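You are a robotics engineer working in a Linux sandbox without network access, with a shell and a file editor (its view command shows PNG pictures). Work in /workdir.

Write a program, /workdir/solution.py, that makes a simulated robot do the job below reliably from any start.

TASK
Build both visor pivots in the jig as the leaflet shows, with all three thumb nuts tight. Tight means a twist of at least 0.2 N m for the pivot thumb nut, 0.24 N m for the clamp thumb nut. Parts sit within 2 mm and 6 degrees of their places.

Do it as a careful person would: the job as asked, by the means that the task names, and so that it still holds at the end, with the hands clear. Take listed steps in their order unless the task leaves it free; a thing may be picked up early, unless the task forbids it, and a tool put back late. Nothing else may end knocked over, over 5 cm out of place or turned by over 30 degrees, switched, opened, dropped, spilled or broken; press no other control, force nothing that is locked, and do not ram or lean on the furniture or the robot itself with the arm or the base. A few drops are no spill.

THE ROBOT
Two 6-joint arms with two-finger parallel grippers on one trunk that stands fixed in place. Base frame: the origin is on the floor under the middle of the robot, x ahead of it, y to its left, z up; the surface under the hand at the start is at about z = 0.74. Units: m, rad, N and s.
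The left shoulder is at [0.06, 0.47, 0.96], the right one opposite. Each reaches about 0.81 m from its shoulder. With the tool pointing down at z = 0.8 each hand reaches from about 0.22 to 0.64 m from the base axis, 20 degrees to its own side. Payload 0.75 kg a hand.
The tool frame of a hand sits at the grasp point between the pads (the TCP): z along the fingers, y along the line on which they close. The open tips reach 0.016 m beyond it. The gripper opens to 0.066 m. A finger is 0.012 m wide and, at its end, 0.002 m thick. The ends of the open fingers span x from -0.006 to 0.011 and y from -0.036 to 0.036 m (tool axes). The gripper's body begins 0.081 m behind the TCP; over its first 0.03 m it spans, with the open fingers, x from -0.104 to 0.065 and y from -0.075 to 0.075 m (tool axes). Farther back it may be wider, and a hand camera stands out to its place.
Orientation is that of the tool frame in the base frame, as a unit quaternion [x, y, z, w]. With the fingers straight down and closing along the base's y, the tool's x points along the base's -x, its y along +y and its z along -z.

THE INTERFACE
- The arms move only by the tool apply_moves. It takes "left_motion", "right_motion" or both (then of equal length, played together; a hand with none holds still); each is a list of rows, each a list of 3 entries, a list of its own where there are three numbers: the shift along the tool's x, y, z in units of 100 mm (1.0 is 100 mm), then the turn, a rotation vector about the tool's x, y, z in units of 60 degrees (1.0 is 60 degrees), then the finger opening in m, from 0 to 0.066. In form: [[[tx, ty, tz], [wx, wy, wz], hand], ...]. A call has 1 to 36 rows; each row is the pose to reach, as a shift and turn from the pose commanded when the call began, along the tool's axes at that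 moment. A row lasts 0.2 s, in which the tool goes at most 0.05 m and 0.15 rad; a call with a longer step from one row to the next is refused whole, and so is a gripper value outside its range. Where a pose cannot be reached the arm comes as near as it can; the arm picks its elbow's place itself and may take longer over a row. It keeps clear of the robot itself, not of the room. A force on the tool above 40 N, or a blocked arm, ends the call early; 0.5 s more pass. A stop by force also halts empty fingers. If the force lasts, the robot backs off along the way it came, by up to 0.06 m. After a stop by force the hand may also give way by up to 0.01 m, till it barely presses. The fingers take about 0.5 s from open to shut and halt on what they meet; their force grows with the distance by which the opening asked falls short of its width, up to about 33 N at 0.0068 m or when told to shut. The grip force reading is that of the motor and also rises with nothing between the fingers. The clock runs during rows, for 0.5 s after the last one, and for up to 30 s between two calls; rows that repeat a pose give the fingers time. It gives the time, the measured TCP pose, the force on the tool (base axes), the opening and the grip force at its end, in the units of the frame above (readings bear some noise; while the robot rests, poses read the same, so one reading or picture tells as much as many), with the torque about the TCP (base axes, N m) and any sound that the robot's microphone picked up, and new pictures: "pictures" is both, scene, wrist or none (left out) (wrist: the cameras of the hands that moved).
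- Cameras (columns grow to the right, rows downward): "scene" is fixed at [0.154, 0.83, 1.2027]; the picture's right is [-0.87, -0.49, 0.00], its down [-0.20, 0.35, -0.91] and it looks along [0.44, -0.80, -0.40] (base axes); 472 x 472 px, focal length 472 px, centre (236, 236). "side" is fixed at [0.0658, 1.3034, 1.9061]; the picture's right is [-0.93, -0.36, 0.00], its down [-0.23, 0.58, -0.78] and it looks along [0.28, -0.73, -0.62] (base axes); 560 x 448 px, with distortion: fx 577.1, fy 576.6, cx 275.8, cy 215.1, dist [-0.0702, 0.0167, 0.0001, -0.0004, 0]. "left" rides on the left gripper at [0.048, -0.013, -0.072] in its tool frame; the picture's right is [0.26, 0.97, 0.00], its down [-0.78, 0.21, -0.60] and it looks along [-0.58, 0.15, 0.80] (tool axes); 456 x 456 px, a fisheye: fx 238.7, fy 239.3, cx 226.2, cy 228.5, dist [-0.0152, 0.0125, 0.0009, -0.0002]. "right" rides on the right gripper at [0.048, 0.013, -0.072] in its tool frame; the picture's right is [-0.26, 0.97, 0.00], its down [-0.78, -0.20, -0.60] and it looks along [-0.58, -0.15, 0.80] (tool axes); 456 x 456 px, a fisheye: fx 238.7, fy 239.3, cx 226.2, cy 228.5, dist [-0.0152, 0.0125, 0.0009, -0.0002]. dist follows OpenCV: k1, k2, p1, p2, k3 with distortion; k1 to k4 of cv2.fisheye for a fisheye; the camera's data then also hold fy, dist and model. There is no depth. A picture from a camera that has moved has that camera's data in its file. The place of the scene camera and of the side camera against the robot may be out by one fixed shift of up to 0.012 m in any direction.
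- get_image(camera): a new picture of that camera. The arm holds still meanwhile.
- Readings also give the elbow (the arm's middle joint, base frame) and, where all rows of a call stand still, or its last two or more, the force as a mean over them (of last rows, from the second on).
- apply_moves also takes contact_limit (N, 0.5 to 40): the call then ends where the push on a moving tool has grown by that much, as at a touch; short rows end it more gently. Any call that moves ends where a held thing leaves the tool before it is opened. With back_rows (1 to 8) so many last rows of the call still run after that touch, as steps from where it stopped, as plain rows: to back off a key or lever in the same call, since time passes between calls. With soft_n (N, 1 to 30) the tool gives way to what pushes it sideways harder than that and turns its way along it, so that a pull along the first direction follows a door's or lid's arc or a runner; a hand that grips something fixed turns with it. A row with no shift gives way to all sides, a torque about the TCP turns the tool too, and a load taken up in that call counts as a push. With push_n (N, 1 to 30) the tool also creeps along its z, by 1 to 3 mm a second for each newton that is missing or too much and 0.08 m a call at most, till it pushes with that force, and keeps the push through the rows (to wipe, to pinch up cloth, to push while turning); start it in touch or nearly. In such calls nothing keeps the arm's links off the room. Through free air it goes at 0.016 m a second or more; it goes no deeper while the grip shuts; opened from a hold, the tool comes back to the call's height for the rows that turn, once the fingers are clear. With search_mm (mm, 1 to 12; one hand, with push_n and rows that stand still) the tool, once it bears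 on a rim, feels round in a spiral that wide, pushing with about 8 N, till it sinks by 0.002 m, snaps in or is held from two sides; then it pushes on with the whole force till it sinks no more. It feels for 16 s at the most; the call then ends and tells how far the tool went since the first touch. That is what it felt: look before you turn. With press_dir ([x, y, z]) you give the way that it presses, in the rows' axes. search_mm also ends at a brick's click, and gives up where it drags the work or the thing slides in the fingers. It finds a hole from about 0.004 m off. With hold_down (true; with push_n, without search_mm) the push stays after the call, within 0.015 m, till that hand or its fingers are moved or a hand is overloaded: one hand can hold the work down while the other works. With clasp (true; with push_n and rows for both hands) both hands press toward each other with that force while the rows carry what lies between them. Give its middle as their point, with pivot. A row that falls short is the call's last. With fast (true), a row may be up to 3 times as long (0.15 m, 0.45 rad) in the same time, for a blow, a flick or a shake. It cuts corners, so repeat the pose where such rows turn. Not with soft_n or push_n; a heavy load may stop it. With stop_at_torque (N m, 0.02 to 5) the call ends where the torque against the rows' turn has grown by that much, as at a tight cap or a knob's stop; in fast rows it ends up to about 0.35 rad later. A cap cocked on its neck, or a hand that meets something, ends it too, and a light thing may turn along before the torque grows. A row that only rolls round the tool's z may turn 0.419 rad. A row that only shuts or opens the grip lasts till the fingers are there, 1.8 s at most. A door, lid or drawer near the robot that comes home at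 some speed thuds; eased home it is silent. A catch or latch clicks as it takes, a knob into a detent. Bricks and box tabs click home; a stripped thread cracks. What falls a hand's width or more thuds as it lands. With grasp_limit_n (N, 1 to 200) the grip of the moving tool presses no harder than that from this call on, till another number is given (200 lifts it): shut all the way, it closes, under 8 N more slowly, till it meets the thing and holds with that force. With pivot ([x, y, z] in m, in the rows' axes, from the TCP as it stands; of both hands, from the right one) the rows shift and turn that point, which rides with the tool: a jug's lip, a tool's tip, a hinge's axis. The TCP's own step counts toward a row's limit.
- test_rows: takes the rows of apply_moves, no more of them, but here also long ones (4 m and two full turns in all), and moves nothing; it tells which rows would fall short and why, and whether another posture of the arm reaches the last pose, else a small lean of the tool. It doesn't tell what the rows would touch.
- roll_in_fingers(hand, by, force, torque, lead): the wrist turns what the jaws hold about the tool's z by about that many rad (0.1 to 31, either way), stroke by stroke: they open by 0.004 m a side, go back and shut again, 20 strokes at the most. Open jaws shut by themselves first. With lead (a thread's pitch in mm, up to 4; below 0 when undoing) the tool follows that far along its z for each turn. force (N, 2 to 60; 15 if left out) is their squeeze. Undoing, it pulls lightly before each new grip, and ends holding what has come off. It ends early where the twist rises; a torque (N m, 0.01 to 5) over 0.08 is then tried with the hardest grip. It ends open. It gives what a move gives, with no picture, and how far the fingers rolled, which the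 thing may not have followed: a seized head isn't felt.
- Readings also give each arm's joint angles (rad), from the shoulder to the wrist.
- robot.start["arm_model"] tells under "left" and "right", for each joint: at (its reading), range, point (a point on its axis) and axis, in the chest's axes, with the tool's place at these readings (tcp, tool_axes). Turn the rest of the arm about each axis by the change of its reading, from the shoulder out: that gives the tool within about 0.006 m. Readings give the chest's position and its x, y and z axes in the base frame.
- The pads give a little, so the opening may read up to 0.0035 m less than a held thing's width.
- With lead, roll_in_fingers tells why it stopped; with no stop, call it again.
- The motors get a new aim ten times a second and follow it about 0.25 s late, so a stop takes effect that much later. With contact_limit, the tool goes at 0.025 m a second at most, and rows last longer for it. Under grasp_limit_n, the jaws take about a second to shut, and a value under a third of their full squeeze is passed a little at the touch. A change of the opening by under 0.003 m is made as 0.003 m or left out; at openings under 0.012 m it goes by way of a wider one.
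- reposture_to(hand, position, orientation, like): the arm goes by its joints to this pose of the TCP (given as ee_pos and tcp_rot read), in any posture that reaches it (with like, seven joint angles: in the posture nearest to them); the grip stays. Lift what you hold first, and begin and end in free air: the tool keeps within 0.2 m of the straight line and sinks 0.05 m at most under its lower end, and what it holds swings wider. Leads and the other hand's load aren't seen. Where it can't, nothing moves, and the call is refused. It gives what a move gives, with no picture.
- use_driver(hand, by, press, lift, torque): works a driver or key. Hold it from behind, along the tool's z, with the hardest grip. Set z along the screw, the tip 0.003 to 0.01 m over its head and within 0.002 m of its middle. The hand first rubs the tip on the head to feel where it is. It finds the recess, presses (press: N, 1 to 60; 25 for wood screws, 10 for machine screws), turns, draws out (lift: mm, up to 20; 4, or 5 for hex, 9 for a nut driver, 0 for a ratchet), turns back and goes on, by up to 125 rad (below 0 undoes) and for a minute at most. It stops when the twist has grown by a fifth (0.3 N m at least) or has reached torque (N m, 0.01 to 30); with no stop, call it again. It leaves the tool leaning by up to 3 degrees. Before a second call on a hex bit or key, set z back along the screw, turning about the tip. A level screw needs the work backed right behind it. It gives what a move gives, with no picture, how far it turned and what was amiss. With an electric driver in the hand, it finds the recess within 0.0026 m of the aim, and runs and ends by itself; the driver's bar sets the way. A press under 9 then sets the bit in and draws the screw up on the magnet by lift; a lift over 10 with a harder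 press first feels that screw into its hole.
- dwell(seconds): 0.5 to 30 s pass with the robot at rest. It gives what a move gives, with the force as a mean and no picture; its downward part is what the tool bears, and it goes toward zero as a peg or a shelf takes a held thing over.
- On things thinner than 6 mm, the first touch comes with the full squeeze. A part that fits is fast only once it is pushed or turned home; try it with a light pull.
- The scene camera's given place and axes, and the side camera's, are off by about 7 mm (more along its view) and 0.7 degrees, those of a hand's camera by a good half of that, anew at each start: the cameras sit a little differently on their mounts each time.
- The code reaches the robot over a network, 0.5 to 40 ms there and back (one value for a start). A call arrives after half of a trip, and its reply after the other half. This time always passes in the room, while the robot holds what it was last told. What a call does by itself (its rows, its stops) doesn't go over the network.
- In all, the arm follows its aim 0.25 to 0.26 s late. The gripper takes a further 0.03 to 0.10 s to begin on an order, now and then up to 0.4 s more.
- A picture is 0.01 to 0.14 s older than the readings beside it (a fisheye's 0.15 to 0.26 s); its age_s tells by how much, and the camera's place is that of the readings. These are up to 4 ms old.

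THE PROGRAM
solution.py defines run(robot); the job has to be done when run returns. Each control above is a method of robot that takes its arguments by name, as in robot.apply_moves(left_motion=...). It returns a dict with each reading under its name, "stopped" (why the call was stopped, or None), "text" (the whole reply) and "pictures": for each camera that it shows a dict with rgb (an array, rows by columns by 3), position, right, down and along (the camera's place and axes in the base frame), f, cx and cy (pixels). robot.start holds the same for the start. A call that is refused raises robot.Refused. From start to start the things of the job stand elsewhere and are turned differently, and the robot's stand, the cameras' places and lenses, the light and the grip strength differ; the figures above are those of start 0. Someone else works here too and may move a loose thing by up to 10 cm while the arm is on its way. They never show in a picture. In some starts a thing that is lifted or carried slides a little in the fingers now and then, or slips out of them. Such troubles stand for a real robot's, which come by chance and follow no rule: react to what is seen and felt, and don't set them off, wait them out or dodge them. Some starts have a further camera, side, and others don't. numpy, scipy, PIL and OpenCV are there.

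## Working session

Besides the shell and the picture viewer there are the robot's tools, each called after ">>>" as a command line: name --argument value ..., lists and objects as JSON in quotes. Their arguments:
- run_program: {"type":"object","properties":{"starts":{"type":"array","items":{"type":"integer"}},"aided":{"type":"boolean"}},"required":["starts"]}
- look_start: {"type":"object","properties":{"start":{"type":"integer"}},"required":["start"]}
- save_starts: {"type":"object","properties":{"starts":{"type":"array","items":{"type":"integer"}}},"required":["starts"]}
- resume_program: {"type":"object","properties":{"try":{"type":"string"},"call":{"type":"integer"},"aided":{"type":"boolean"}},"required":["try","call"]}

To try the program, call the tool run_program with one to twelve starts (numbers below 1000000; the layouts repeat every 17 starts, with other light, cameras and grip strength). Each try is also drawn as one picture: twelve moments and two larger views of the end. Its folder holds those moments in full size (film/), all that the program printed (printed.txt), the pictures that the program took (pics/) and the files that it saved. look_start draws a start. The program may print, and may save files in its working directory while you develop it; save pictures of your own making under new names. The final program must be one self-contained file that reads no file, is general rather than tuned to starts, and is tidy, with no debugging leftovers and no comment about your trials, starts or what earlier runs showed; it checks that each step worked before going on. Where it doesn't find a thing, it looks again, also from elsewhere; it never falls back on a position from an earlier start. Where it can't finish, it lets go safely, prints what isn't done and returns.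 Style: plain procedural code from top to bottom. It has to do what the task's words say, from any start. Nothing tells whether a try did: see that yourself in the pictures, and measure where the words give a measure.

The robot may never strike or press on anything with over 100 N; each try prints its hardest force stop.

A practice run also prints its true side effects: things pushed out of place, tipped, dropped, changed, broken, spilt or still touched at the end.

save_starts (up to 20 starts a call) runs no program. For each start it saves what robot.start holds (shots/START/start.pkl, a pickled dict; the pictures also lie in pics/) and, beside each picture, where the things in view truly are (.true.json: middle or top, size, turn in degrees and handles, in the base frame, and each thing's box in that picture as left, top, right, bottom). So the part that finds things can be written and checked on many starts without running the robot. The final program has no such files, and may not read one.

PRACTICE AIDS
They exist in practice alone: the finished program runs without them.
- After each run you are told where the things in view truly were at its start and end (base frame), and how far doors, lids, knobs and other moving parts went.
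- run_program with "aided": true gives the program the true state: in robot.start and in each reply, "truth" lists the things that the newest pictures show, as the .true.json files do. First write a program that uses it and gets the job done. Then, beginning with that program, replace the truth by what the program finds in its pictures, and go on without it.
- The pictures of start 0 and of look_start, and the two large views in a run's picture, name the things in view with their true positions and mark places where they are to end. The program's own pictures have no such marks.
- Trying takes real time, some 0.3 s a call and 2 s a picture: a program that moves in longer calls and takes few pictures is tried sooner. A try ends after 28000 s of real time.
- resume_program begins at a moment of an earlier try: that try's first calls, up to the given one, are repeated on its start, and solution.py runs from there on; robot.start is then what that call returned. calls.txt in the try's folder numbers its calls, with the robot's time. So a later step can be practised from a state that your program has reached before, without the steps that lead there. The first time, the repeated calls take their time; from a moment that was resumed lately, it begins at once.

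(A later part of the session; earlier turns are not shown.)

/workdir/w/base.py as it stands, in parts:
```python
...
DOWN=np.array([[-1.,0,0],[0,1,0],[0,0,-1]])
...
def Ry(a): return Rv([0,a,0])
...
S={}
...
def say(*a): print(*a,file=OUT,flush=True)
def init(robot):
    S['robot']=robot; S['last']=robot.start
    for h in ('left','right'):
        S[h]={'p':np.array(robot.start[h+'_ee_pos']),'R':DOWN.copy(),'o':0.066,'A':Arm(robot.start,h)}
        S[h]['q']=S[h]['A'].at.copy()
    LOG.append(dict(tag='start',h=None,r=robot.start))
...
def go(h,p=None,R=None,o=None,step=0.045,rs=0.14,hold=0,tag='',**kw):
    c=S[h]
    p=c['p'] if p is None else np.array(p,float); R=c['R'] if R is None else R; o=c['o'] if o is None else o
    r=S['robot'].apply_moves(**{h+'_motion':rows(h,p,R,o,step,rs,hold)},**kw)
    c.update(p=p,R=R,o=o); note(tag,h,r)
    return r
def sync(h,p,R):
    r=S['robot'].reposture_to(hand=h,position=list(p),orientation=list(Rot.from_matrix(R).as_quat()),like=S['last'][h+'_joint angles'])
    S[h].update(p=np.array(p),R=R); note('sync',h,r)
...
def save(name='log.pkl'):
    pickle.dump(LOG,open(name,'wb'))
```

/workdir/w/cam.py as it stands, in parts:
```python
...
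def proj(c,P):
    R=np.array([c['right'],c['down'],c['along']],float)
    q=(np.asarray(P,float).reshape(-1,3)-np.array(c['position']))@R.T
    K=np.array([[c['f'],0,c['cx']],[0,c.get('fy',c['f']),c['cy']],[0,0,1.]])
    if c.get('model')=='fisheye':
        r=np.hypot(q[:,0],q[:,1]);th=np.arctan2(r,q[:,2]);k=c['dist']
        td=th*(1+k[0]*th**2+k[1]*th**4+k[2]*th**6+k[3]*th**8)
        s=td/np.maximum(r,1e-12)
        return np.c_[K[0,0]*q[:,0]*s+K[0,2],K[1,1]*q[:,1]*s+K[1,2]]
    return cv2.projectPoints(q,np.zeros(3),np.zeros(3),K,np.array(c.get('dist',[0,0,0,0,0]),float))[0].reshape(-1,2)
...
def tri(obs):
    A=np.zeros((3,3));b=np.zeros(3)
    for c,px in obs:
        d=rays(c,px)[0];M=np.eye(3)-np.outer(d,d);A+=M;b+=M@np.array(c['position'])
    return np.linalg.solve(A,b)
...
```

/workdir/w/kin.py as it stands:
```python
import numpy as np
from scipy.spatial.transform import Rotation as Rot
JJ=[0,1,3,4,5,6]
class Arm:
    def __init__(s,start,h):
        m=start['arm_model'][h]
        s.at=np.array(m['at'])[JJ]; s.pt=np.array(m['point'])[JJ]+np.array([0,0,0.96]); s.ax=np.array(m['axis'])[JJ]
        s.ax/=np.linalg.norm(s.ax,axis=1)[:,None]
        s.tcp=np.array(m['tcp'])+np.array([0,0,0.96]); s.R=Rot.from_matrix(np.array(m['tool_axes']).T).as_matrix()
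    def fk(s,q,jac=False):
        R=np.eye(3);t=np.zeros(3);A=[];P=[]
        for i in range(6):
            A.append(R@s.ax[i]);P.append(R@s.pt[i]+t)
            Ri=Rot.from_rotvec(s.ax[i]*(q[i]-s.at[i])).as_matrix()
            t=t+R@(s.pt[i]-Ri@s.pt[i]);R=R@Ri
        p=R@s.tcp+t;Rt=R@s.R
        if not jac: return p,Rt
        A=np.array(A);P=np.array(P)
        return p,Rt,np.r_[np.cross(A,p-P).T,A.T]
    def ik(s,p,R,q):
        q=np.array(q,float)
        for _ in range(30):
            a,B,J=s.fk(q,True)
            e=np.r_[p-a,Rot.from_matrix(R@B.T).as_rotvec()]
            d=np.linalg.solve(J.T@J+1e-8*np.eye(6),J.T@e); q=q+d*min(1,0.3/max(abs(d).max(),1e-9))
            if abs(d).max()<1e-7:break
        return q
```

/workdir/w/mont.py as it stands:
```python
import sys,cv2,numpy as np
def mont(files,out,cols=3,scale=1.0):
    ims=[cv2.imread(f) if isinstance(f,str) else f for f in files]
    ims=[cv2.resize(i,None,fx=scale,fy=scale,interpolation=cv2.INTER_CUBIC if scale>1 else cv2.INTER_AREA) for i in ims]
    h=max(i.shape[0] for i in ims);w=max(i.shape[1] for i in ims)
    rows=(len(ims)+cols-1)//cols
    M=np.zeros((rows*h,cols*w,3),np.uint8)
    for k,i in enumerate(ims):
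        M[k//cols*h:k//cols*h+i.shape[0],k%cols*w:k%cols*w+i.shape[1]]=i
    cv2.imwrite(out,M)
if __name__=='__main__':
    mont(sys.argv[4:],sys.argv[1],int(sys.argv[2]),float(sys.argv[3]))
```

View /workdir/w/b.png

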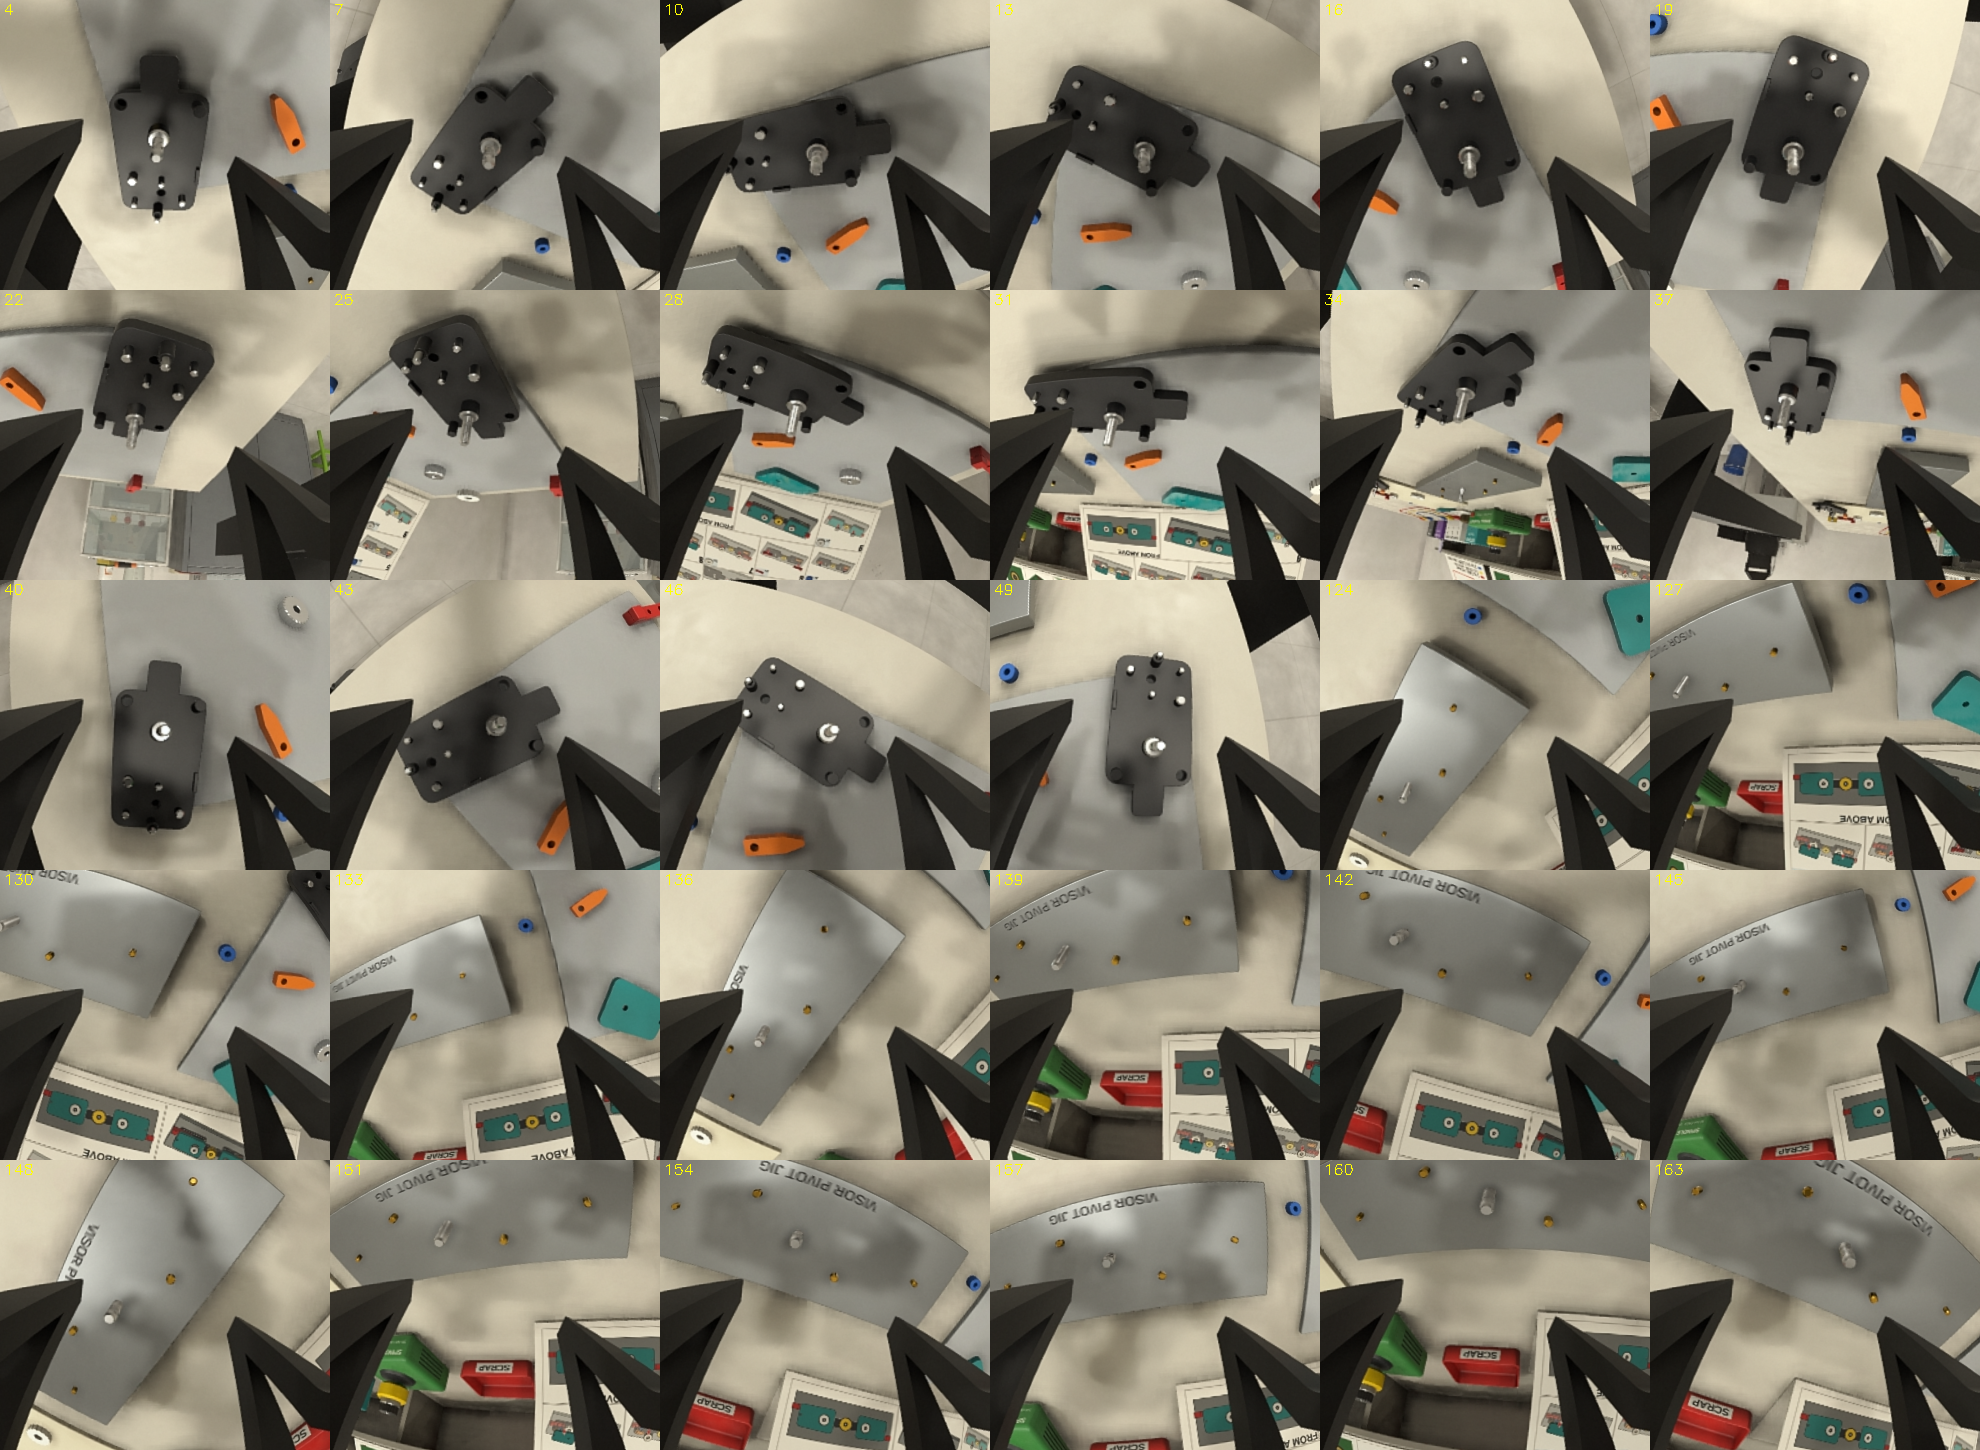

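View /workdir/w/a.png

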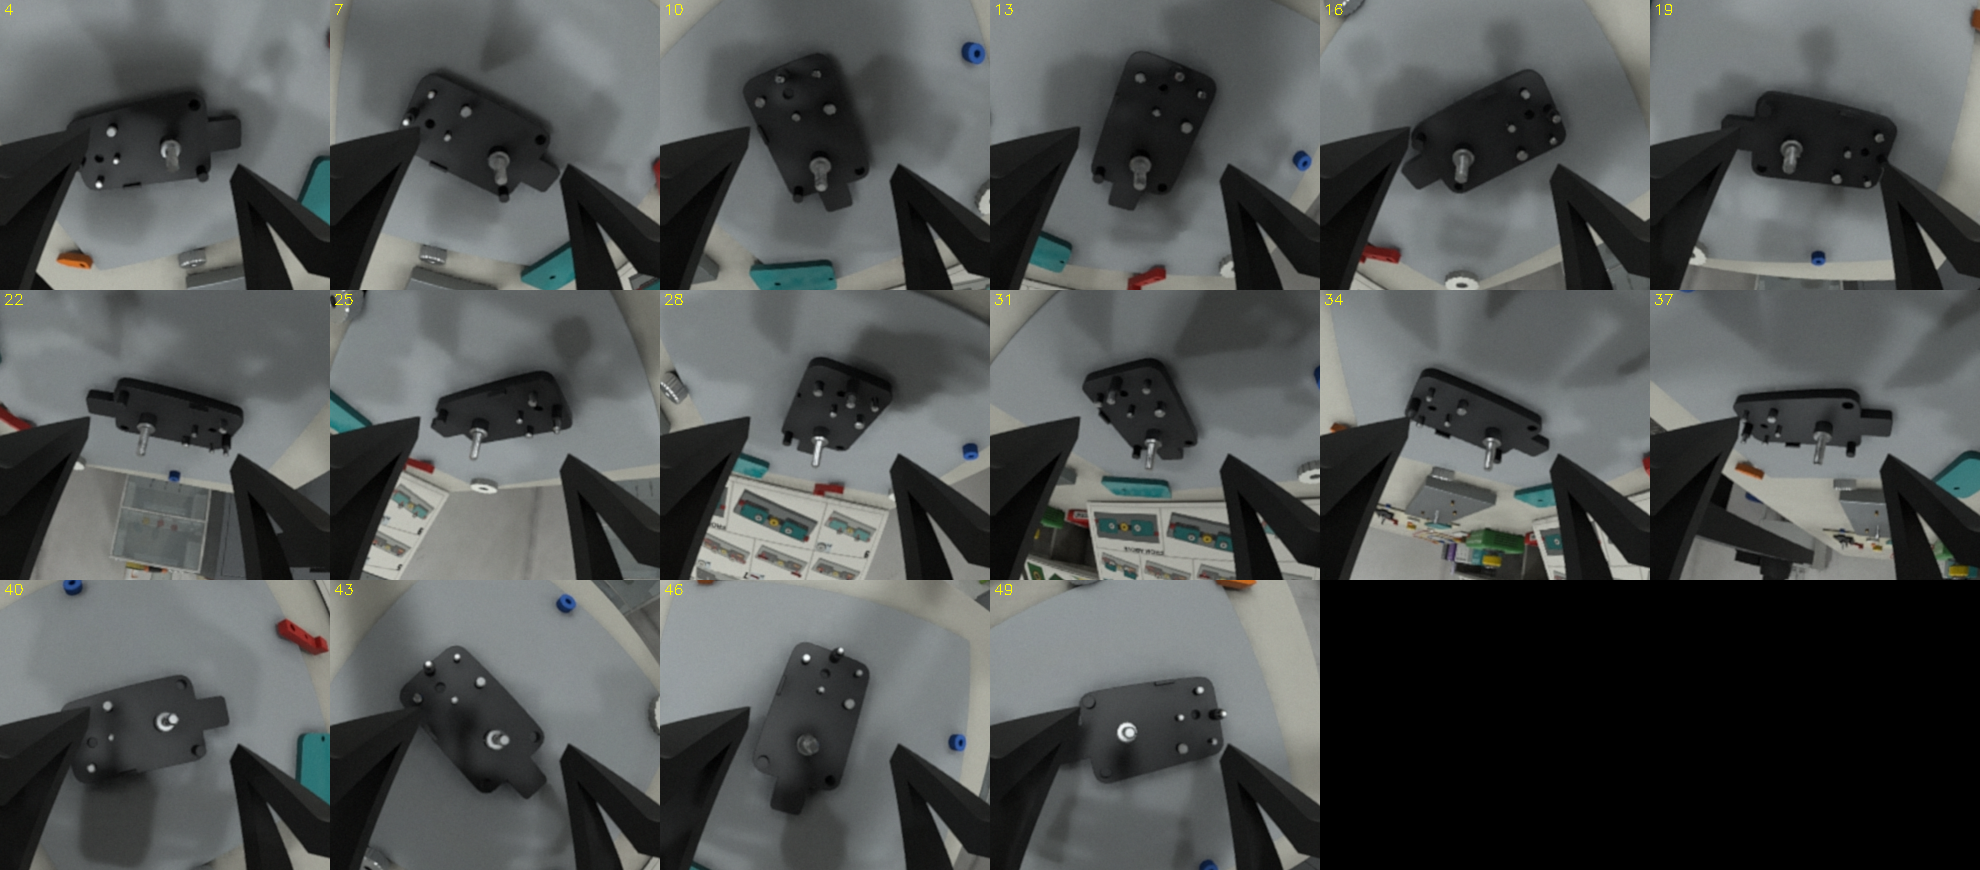

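```bash
cd /workdir; grep -iE "short|reach|limit" runs/004_start16/dbg.txt | tail -n +1 | cut -c1-60,150-420 | head; cat w/kin.py w/base.py > solution.py; cat >> solution.py <<'E'
def truth(robot,name,near,r=None):
    T=[t for t in (r or robot.start)['truth'] if t['name']==name]
    return min(T,key=lambda t:np.linalg.norm(np.array(t['centre'][:2])-near))
def run(robot):
    init(robot)
    h='left'
    sync(h,[0.4,0.25,0.95],DOWN)
    t=truth(robot,'pivot jig',[0.4,0.4]); c=np.array(t['centre']); a=np.radians(t['yaw']); u=np.array([np.cos(a),np.sin(a),0])
    p=c-u*0.10+[-0.075,0,0]
    go(h,[p[0],p[1],0.85],DOWN,o=0.0)
    go(h,[p[0],p[1],0.765],DOWN,o=0.0,hold=2,step=0.02,pictures='both',tag='push')
    for k in range(14):
        go(h,S[h]['p']+[0.005,0,0],hold=2,tag='push')
        if np.linalg.norm(S['last'][h+'_ft_force'])>30: break
    r=go(h,hold=1,pictures='both',tag='push'); say(truth(robot,'pivot jig',[0,0],r))
    go(h,S[h]['p']+[-0.05,0,0])
    go(h,S[h]['p']+[0,0,0.1])
    for o in (0,0.008,0.012,0.02,0.026,0.037,0.055,0.066):
        go(h,o=o,hold=2,pictures='wrist',tag='fing')
    go(h,[0.5,0.3,1.0])
    n=np.array([-0.9,0.0,0.44]); u=np.array([0,-1,0.]); v=np.cross(n,u)
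    R=Ry(-np.radians(50))@DOWN
    go(h,[0.55,0.3,1.0],R,pictures='both',tag='x')
    save()
E
```

```text
30  left t 39.9 cmd [0.3017 0.3111 0.8824] err [-3.  -3.6 -5d out of reach, approached as far as the arm can: row 5 (row 5: the arm can't take that pose from this posture; short by 0.005 m and 0.105 rad)", "left joints allow a turn about the tool's z of: [3.142, -3.142]"]
115 pivot thumb nut left t 166.0 cmd [0.4192 0.3855 0.7954]  None ["left hand out of reach, approached as far as the arm can: row 1 (row 1: the arm can't take that pose from this posture; short by 0.02 m and 0.0 rad)", "left joints allow a turn about the tool's z of: [4.538, -1.92]"]
156  left t 222.5 cmd [0.4508 0.0577 0.909 ] err [20.4 10.3 eft hand out of reach, approached as far as the arm can: row 5 (row 5: the arm is stretched; short by 0.002 m and 0.052 rad)', "left joints allow a turn about the tool's z of: [3.316, -2.618]"]
162  left t 229.8 cmd [0.4394 0.01   0.8787] err [31.9 11.8 eft hand out of reach, approached as far as the arm can: row 6 (row 6: the arm is stretched; short by 0.003 m and 0.087 rad)', "left joints allow a turn about the tool's z of: [4.014, -1.92]"]
```

>>> run_program --starts '[16]' --aided true

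```text
start 16: the program ran to its end; ended at 29 s after 23 calls; force stops 0; side effects: none; picture: runs/005_start16/film.png
truly, at the start (base frame, m): pivot jig middle [0.46, 0.05, 0.761], turned -90.0 degrees; back plate middle [0.34, 0.279, 0.766], turned -103.0 degrees; ratchet wheel middle [0.485, 0.471, 0.752], turned 36.0 degrees; pawl middle [0.42, 0.28, 0.752], turned -65.0 degrees; buffer middle [0.432, 0.216, 0.744], turned 36.0 degrees; release catch middle [0.342, 0.465, 0.756], turned -102.0 degrees; pivot cover middle [0.542, 0.315, 0.752], turned 60.0 degrees; back plate middle [0.333, -0.175, 0.766], turned 122.0 degrees; ratchet wheel middle [0.445, -0.18, 0.752], turned -90.0 degrees; pawl middle [0.365, -0.27, 0.752], turned -89.0 degrees; buffer middle [0.477, -0.387, 0.744], turned 29.0 degrees; release catch middle [0.367, -0.33, 0.756], turned 0.0 degrees; pivot cover middle [0.571, -0.3, 0.751], turned -79.0 degrees; pivot thumb nut middle [0.462, 0.374, 0.753], turned 96.0 degrees; pivot thumb nut middle [0.401, -0.284, 0.753], turned 177.0 degrees; clamp thumb nut middle [0.32, -0.387, 0.752], turned -19.0 degrees
truly, at the end (base frame, m): pivot jig middle [0.46, 0.05, 0.761], turned -90.0 degrees; back plate middle [0.34, 0.279, 0.766], turned -103.0 degrees; ratchet wheel middle [0.485, 0.471, 0.752], turned 36.0 degrees; pawl middle [0.42, 0.28, 0.752], turned -65.0 degrees; buffer middle [0.432, 0.216, 0.744], turned 36.0 degrees; release catch middle [0.342, 0.465, 0.756], turned -102.0 degrees; pivot cover middle [0.542, 0.315, 0.752], turned 60.0 degrees; back plate middle [0.333, -0.175, 0.766], turned 122.0 degrees; ratchet wheel middle [0.445, -0.18, 0.752], turned -90.0 degrees; pawl middle [0.365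, -0.27, 0.752], turned -89.0 degrees; release catch middle [0.367, -0.33, 0.756], turned 0.0 degrees; pivot cover middle [0.571, -0.3, 0.751], turned -79.0 degrees; pivot thumb nut middle [0.462, 0.374, 0.753], turned 96.0 degrees; pivot thumb nut middle [0.401, -0.284, 0.753], turned 177.0 degrees; clamp thumb nut middle [0.32, -0.387, 0.752], turned -19.0 degrees; visor pivot leaflet middle [0.708, 0.297, 0.873], turned -90.0 degrees
```

```bash
cd /workdir; grep -E " push |pivot jig" runs/005_start16/dbg.txt | cut -c1-150
```

```text
3 push left t 4.5 cmd [0.385 0.15  0.765] err [ 0.3  0.8 -2.1] [0.23 0.23 0.  ] F [3.1, -1.9, 2.8] T [0.15, 0.17, 0.0] o 0.0 25.3 None ["left joints a
4 push left t 5.7 cmd [0.39  0.15  0.765] err [-4.7  2.5 -5.7] [0.57 0.46 0.  ] F [-7.6, 6.5, 2.1] T [-0.13, -0.11, 0.05] o 0.0 26.1 None ["left joint
5 push left t 6.8 cmd [0.395 0.15  0.765] err [-5.3  3.1 -5.4] [0.57 0.57 0.  ] F [-7.3, 7.1, 1.7] T [-0.16, -0.11, 0.03] o 0.0 25.4 None ["left joint
6 push left t 7.9 cmd [0.4   0.15  0.765] err [-4.8  3.1 -6.2] [0.57 0.57 0.  ] F [-7.1, 6.7, 2.0] T [-0.18, -0.18, 0.07] o 0.0 26.3 None ["left joint
7 push left t 9.0 cmd [0.405 0.15  0.765] err [-5.6  3.2 -5.8] [0.57 0.57 0.  ] F [-8.2, 7.2, 2.3] T [-0.17, -0.14, 0.04] o 0.0 26.1 None ["left joint
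8 push left t 10.2 cmd [0.41  0.15  0.765] err [-7.4  2.7 -5.7] [ 0.8   0.8  -0.34] F [-11.0, 7.3, 3.2] T [-0.1, -0.16, -0.01] o 0.0 25.9 None ["left 
9 push left t 11.3 cmd [0.415 0.15  0.765] err [-12.1   2.9  -5.8] [ 1.26  1.49 -0.46] F [-18.1, 11.2, 8.5] T [-0.14, -0.22, -0.05] o 0.0 26.0 None ["
10 push left t 12.4 cmd [0.42  0.15  0.765] err [-16.8   3.3  -5.8] [ 1.72  2.18 -0.69] F [-24.9, 16.8, 12.6] T [-0.17, -0.23, -0.07] o 0.0 25.1 None 
11 push left t 13.3 cmd [0.42  0.15  0.765] err [-16.7   3.4  -5.9] [ 1.72  2.18 -0.69] F [-24.8, 15.4, 13.5] T [-0.17, -0.26, -0.09] o 0.0 25.1 None 
{'name': 'pivot jig', 'centre': [0.46, 0.05, 0.761], 'size': [0.26, 0.1, 0.043], 'yaw': -90.0, 'tilt': 0, 'foot_top_z': [0.74, 0.783]}
```

```bash
cd /workdir; cat > w/zoom.py <<'E'
import sys;sys.path.insert(0,'w')
from cam import *
from mont import mont
def zoom(p,x0,y0,w,h,s,g=0.55,grid=True):
    im=p['rgb'][y0:y0+h,x0:x0+w,::-1].astype(np.float32)/255
    im=cv2.resize(im,None,fx=s,fy=s,interpolation=cv2.INTER_CUBIC).clip(0,1)
    im=(im**g*255).astype(np.uint8)
    if grid:
        for x in range((x0+19)//20*20,x0+w,20):
            X=int((x-x0+.5)*s);cv2.line(im,(X,0),(X,8),(0,0,255));cv2.putText(im,str(x),(X-12,20),0,0.4,(0,0,255))
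        for y in range((y0+19)//20*20,y0+h,20):
            Y=int((y-y0+.5)*s);cv2.line(im,(0,Y),(8,Y),(0,0,255));cv2.putText(im,str(y),(10,Y+4),0,0.4,(0,0,255))
    return im
if __name__=='__main__':
    L=pickle.load(open('runs/004_start16/log.pkl','rb'))
    ims=[zoom(L[i]['r']['pictures']['left'],x,y,200,200,3) for i,x,y in ((4,130,80),(19,120,60),(49,130,100),(28,100,40),(31,90,60),(46,140,80))]
    mont(ims,'w/a.png',3,1)
E
python3 w/zoom.py
```

```text
(no output)
```

View /workdir/w/a.png

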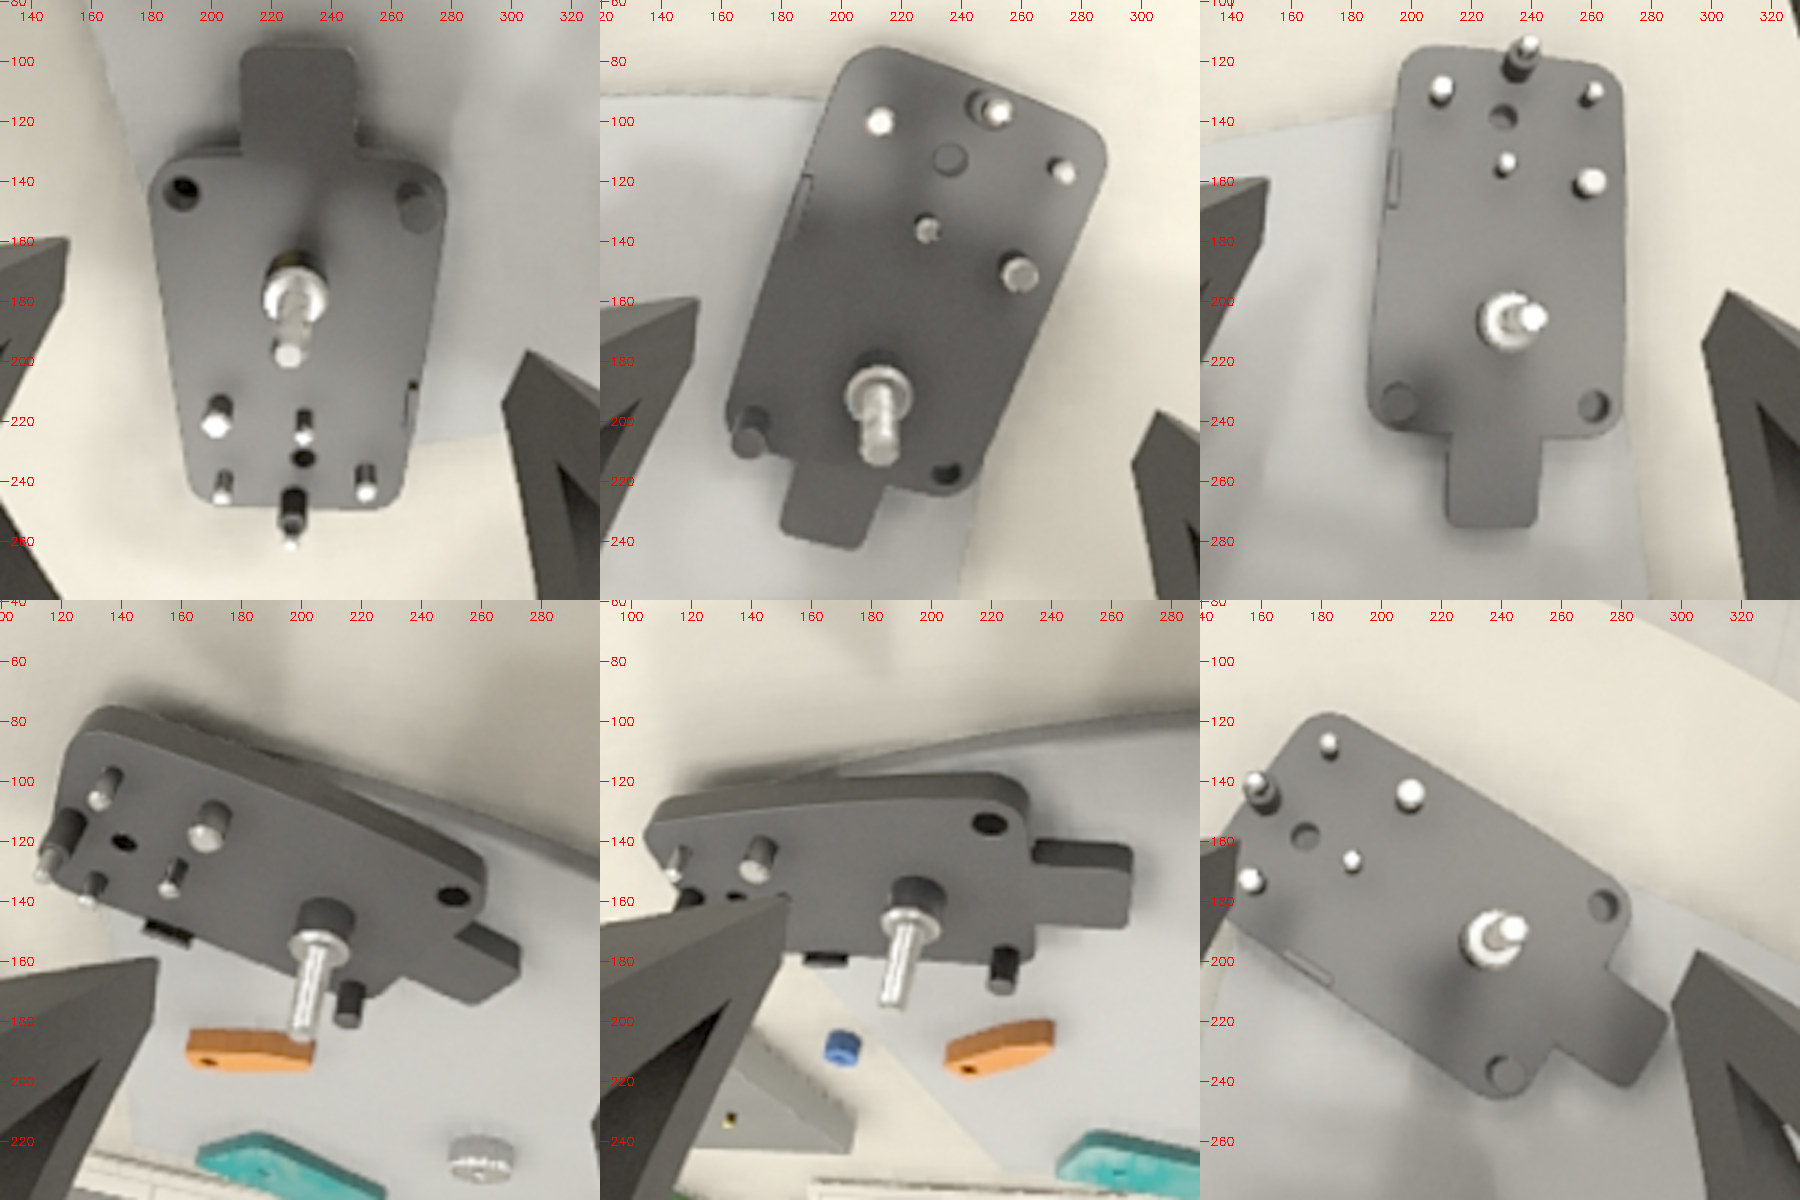

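```bash
cd /workdir; cat > w/ba1.py <<'E'
import sys;sys.path.insert(0,'w')
from cam import *
from scipy.optimize import least_squares
from scipy.spatial.transform import Rotation as Rot
np.set_printoptions(suppress=True,precision=2,linewidth=200)
L=pickle.load(open('runs/004_start16/log.pkl','rb'))
pan=((4,130,80),(19,120,60),(49,130,100),(28,100,40),(31,90,60),(46,140,80))
M=[dict(S=(288,355),SH=(296,298),H1=(181,193),H2=(303,458),CP=(419,213),A=(215,426),B=(221,496),C=(304,436),D=(365,491),E=(290,545),T1=(241,158),T2=(358,160)),
dict(S=(880,447),SH=(879,397),H1=(946,473),H2=(950,159),CP=(749,441),A=(1020,274),B=(1064,172),C=(927,231),D=(880,122),E=(999,112),T1=(886,485),T2=(797,462)),
dict(S=(1534,317),SH=(1510,321),H1=(1594,406),H2=(1503,117),CP=(1398,404),A=(1592,181),B=(1595,91),C=(1507,162),D=(1441,87),E=(1530,46),T1=(1543,438),T2=(1451,435)),
dict(S=(301,1032),SH=(319,947),H1=(453,895),H2=(123,842),CP=(348,1018),A=(205,837),B=(100,798),C=(170,888),D=(90,898),E=(44,874),T2=(402,977)),
dict(S=(891,1000),SH=(912,924),H1=(989,824),CP=(1001,985),A=(754,871),B=(674,873),T2=(1036,927)),
dict(S=(1515,930),SH=(1493,939),H1=(1603,906),H2=(1305,836),CP=(1506,1075),A=(1410,793),B=(1328,742),C=(1352,860),D=(1250,880),E=(1253,783),T1=(1606,967),T2=(1556,1046))]
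names=list(M[0]);cams=[L[i]['r']['pictures']['left'] for i,_,_ in pan]
O=[{n:np.array([pan[k][1]+(v[0]-600*(k%3)+.5)/3-.5,pan[k][2]+(v[1]-600*(k//3)+.5)/3-.5]) for n,v in m.items()} for k,m in enumerate(M)]
X0=np.array([tri([(c,o[n]) for c,o in zip(cams,O) if n in o]) for n in names])
def mv(c,d):
    R=Rot.from_rotvec(d[3:]).as_matrix();c=dict(c);c['position']=c['position']+d[:3]
    for k in('right','down','along'):c[k]=R@c[k]
    return c
def res(x):
    X=x[:36].reshape(-1,3);D=x[36:].reshape(-1,6);r=[]
    for c,o,d in zip(cams,O,D):
        c=mv(c,d)
        for n in o:r+=list(proj(c,X[names.index(n)])[0]-o[n])
        r+=list(d[:3]*20)+list(d[3:]*3)
    return np.array(r)
s=least_squares(res,np.r_[X0.ravel(),np.zeros(36)]);print(np.std(s.fun))
X=dict(zip(names,s.x[:36].reshape(-1,3)*1e3));print(s.x[36:].reshape(-1,6)*1e3)
B=np.array([X[n] for n in('H1','H2','T1','T2')]);z=np.linalg.svd(B-B.mean(0))[2][2];z*=np.sign(z[2])
x=X['E']-X['S'];x-=z*(x@z);x/=np.linalg.norm(x);y=np.cross(z,x);print(z,np.degrees(np.arctan2(x[1],x[0])))
o=X['S']-z*((X['S']-B.mean(0))@z)
for n in names:print(n,np.array([x,y,z])@(X[n]-o))
print(o)
E
python3 w/ba1.py; cat > w/z2.py <<'E'
import sys;sys.path.insert(0,'w')
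from zoom import *
L=pickle.load(open('runs/004_start16/log.pkl','rb'))
ims=[]
for tag in ('pawl','buffer','release catch','ratchet wheel','pivot thumb nut'):
    E=[(i,e) for i,e in enumerate(L) if e['tag']==tag]
    for i,e in E:
        p=e['r']['pictures']['left'];T=[t for t in e['r']['truth'] if t['name']==tag and t['centre'][1]>0][0]
        u=proj(p,T['centre'])[0].astype(int)
        im=zoom(p,u[0]-60,u[1]-50,120,100,3,0.8,False);cv2.putText(im,str(i),(3,14),0,0.5,(0,0,255),1);ims.append(im)
mont(ims,'w/a.png',4,1)
E
python3 w/z2.py
```

```text
0.2764455010764949
[[ -6.04  -2.38  -3.66 -13.31  15.3   15.03]
 [ -4.19  -0.22  -0.28 -18.67  18.21  10.3 ]
 [  3.86  -4.31   4.65 -47.39  12.99  -4.79]
 [  3.85   6.72  -5.03  19.19 -38.1   38.48]
 [  4.46   7.91  -0.61  63.33  28.2   41.17]
 [ -1.95  -7.71   4.93 -24.46  10.42  -5.75]]
[-0.04 -0.02  1.  ] -104.44414963369772
S [-0.    0.   28.66]
SH [0.03 0.32 8.73]
H1 [-17.31 -21.18  -0.19]
H2 [45.67  2.17  0.02]
CP [-17.34  21.92   8.54]
A [ 31.05 -16.29   7.57]
B [ 51.64 -16.42   7.33]
C [33.02  2.24  7.35]
D [48.73 16.54  6.55]
E [57.22  0.   15.62]
T1 [-24.44  -9.78   0.29]
T2 [-24.5   10.75  -0.12]
[337.73 280.02 749.58]
```

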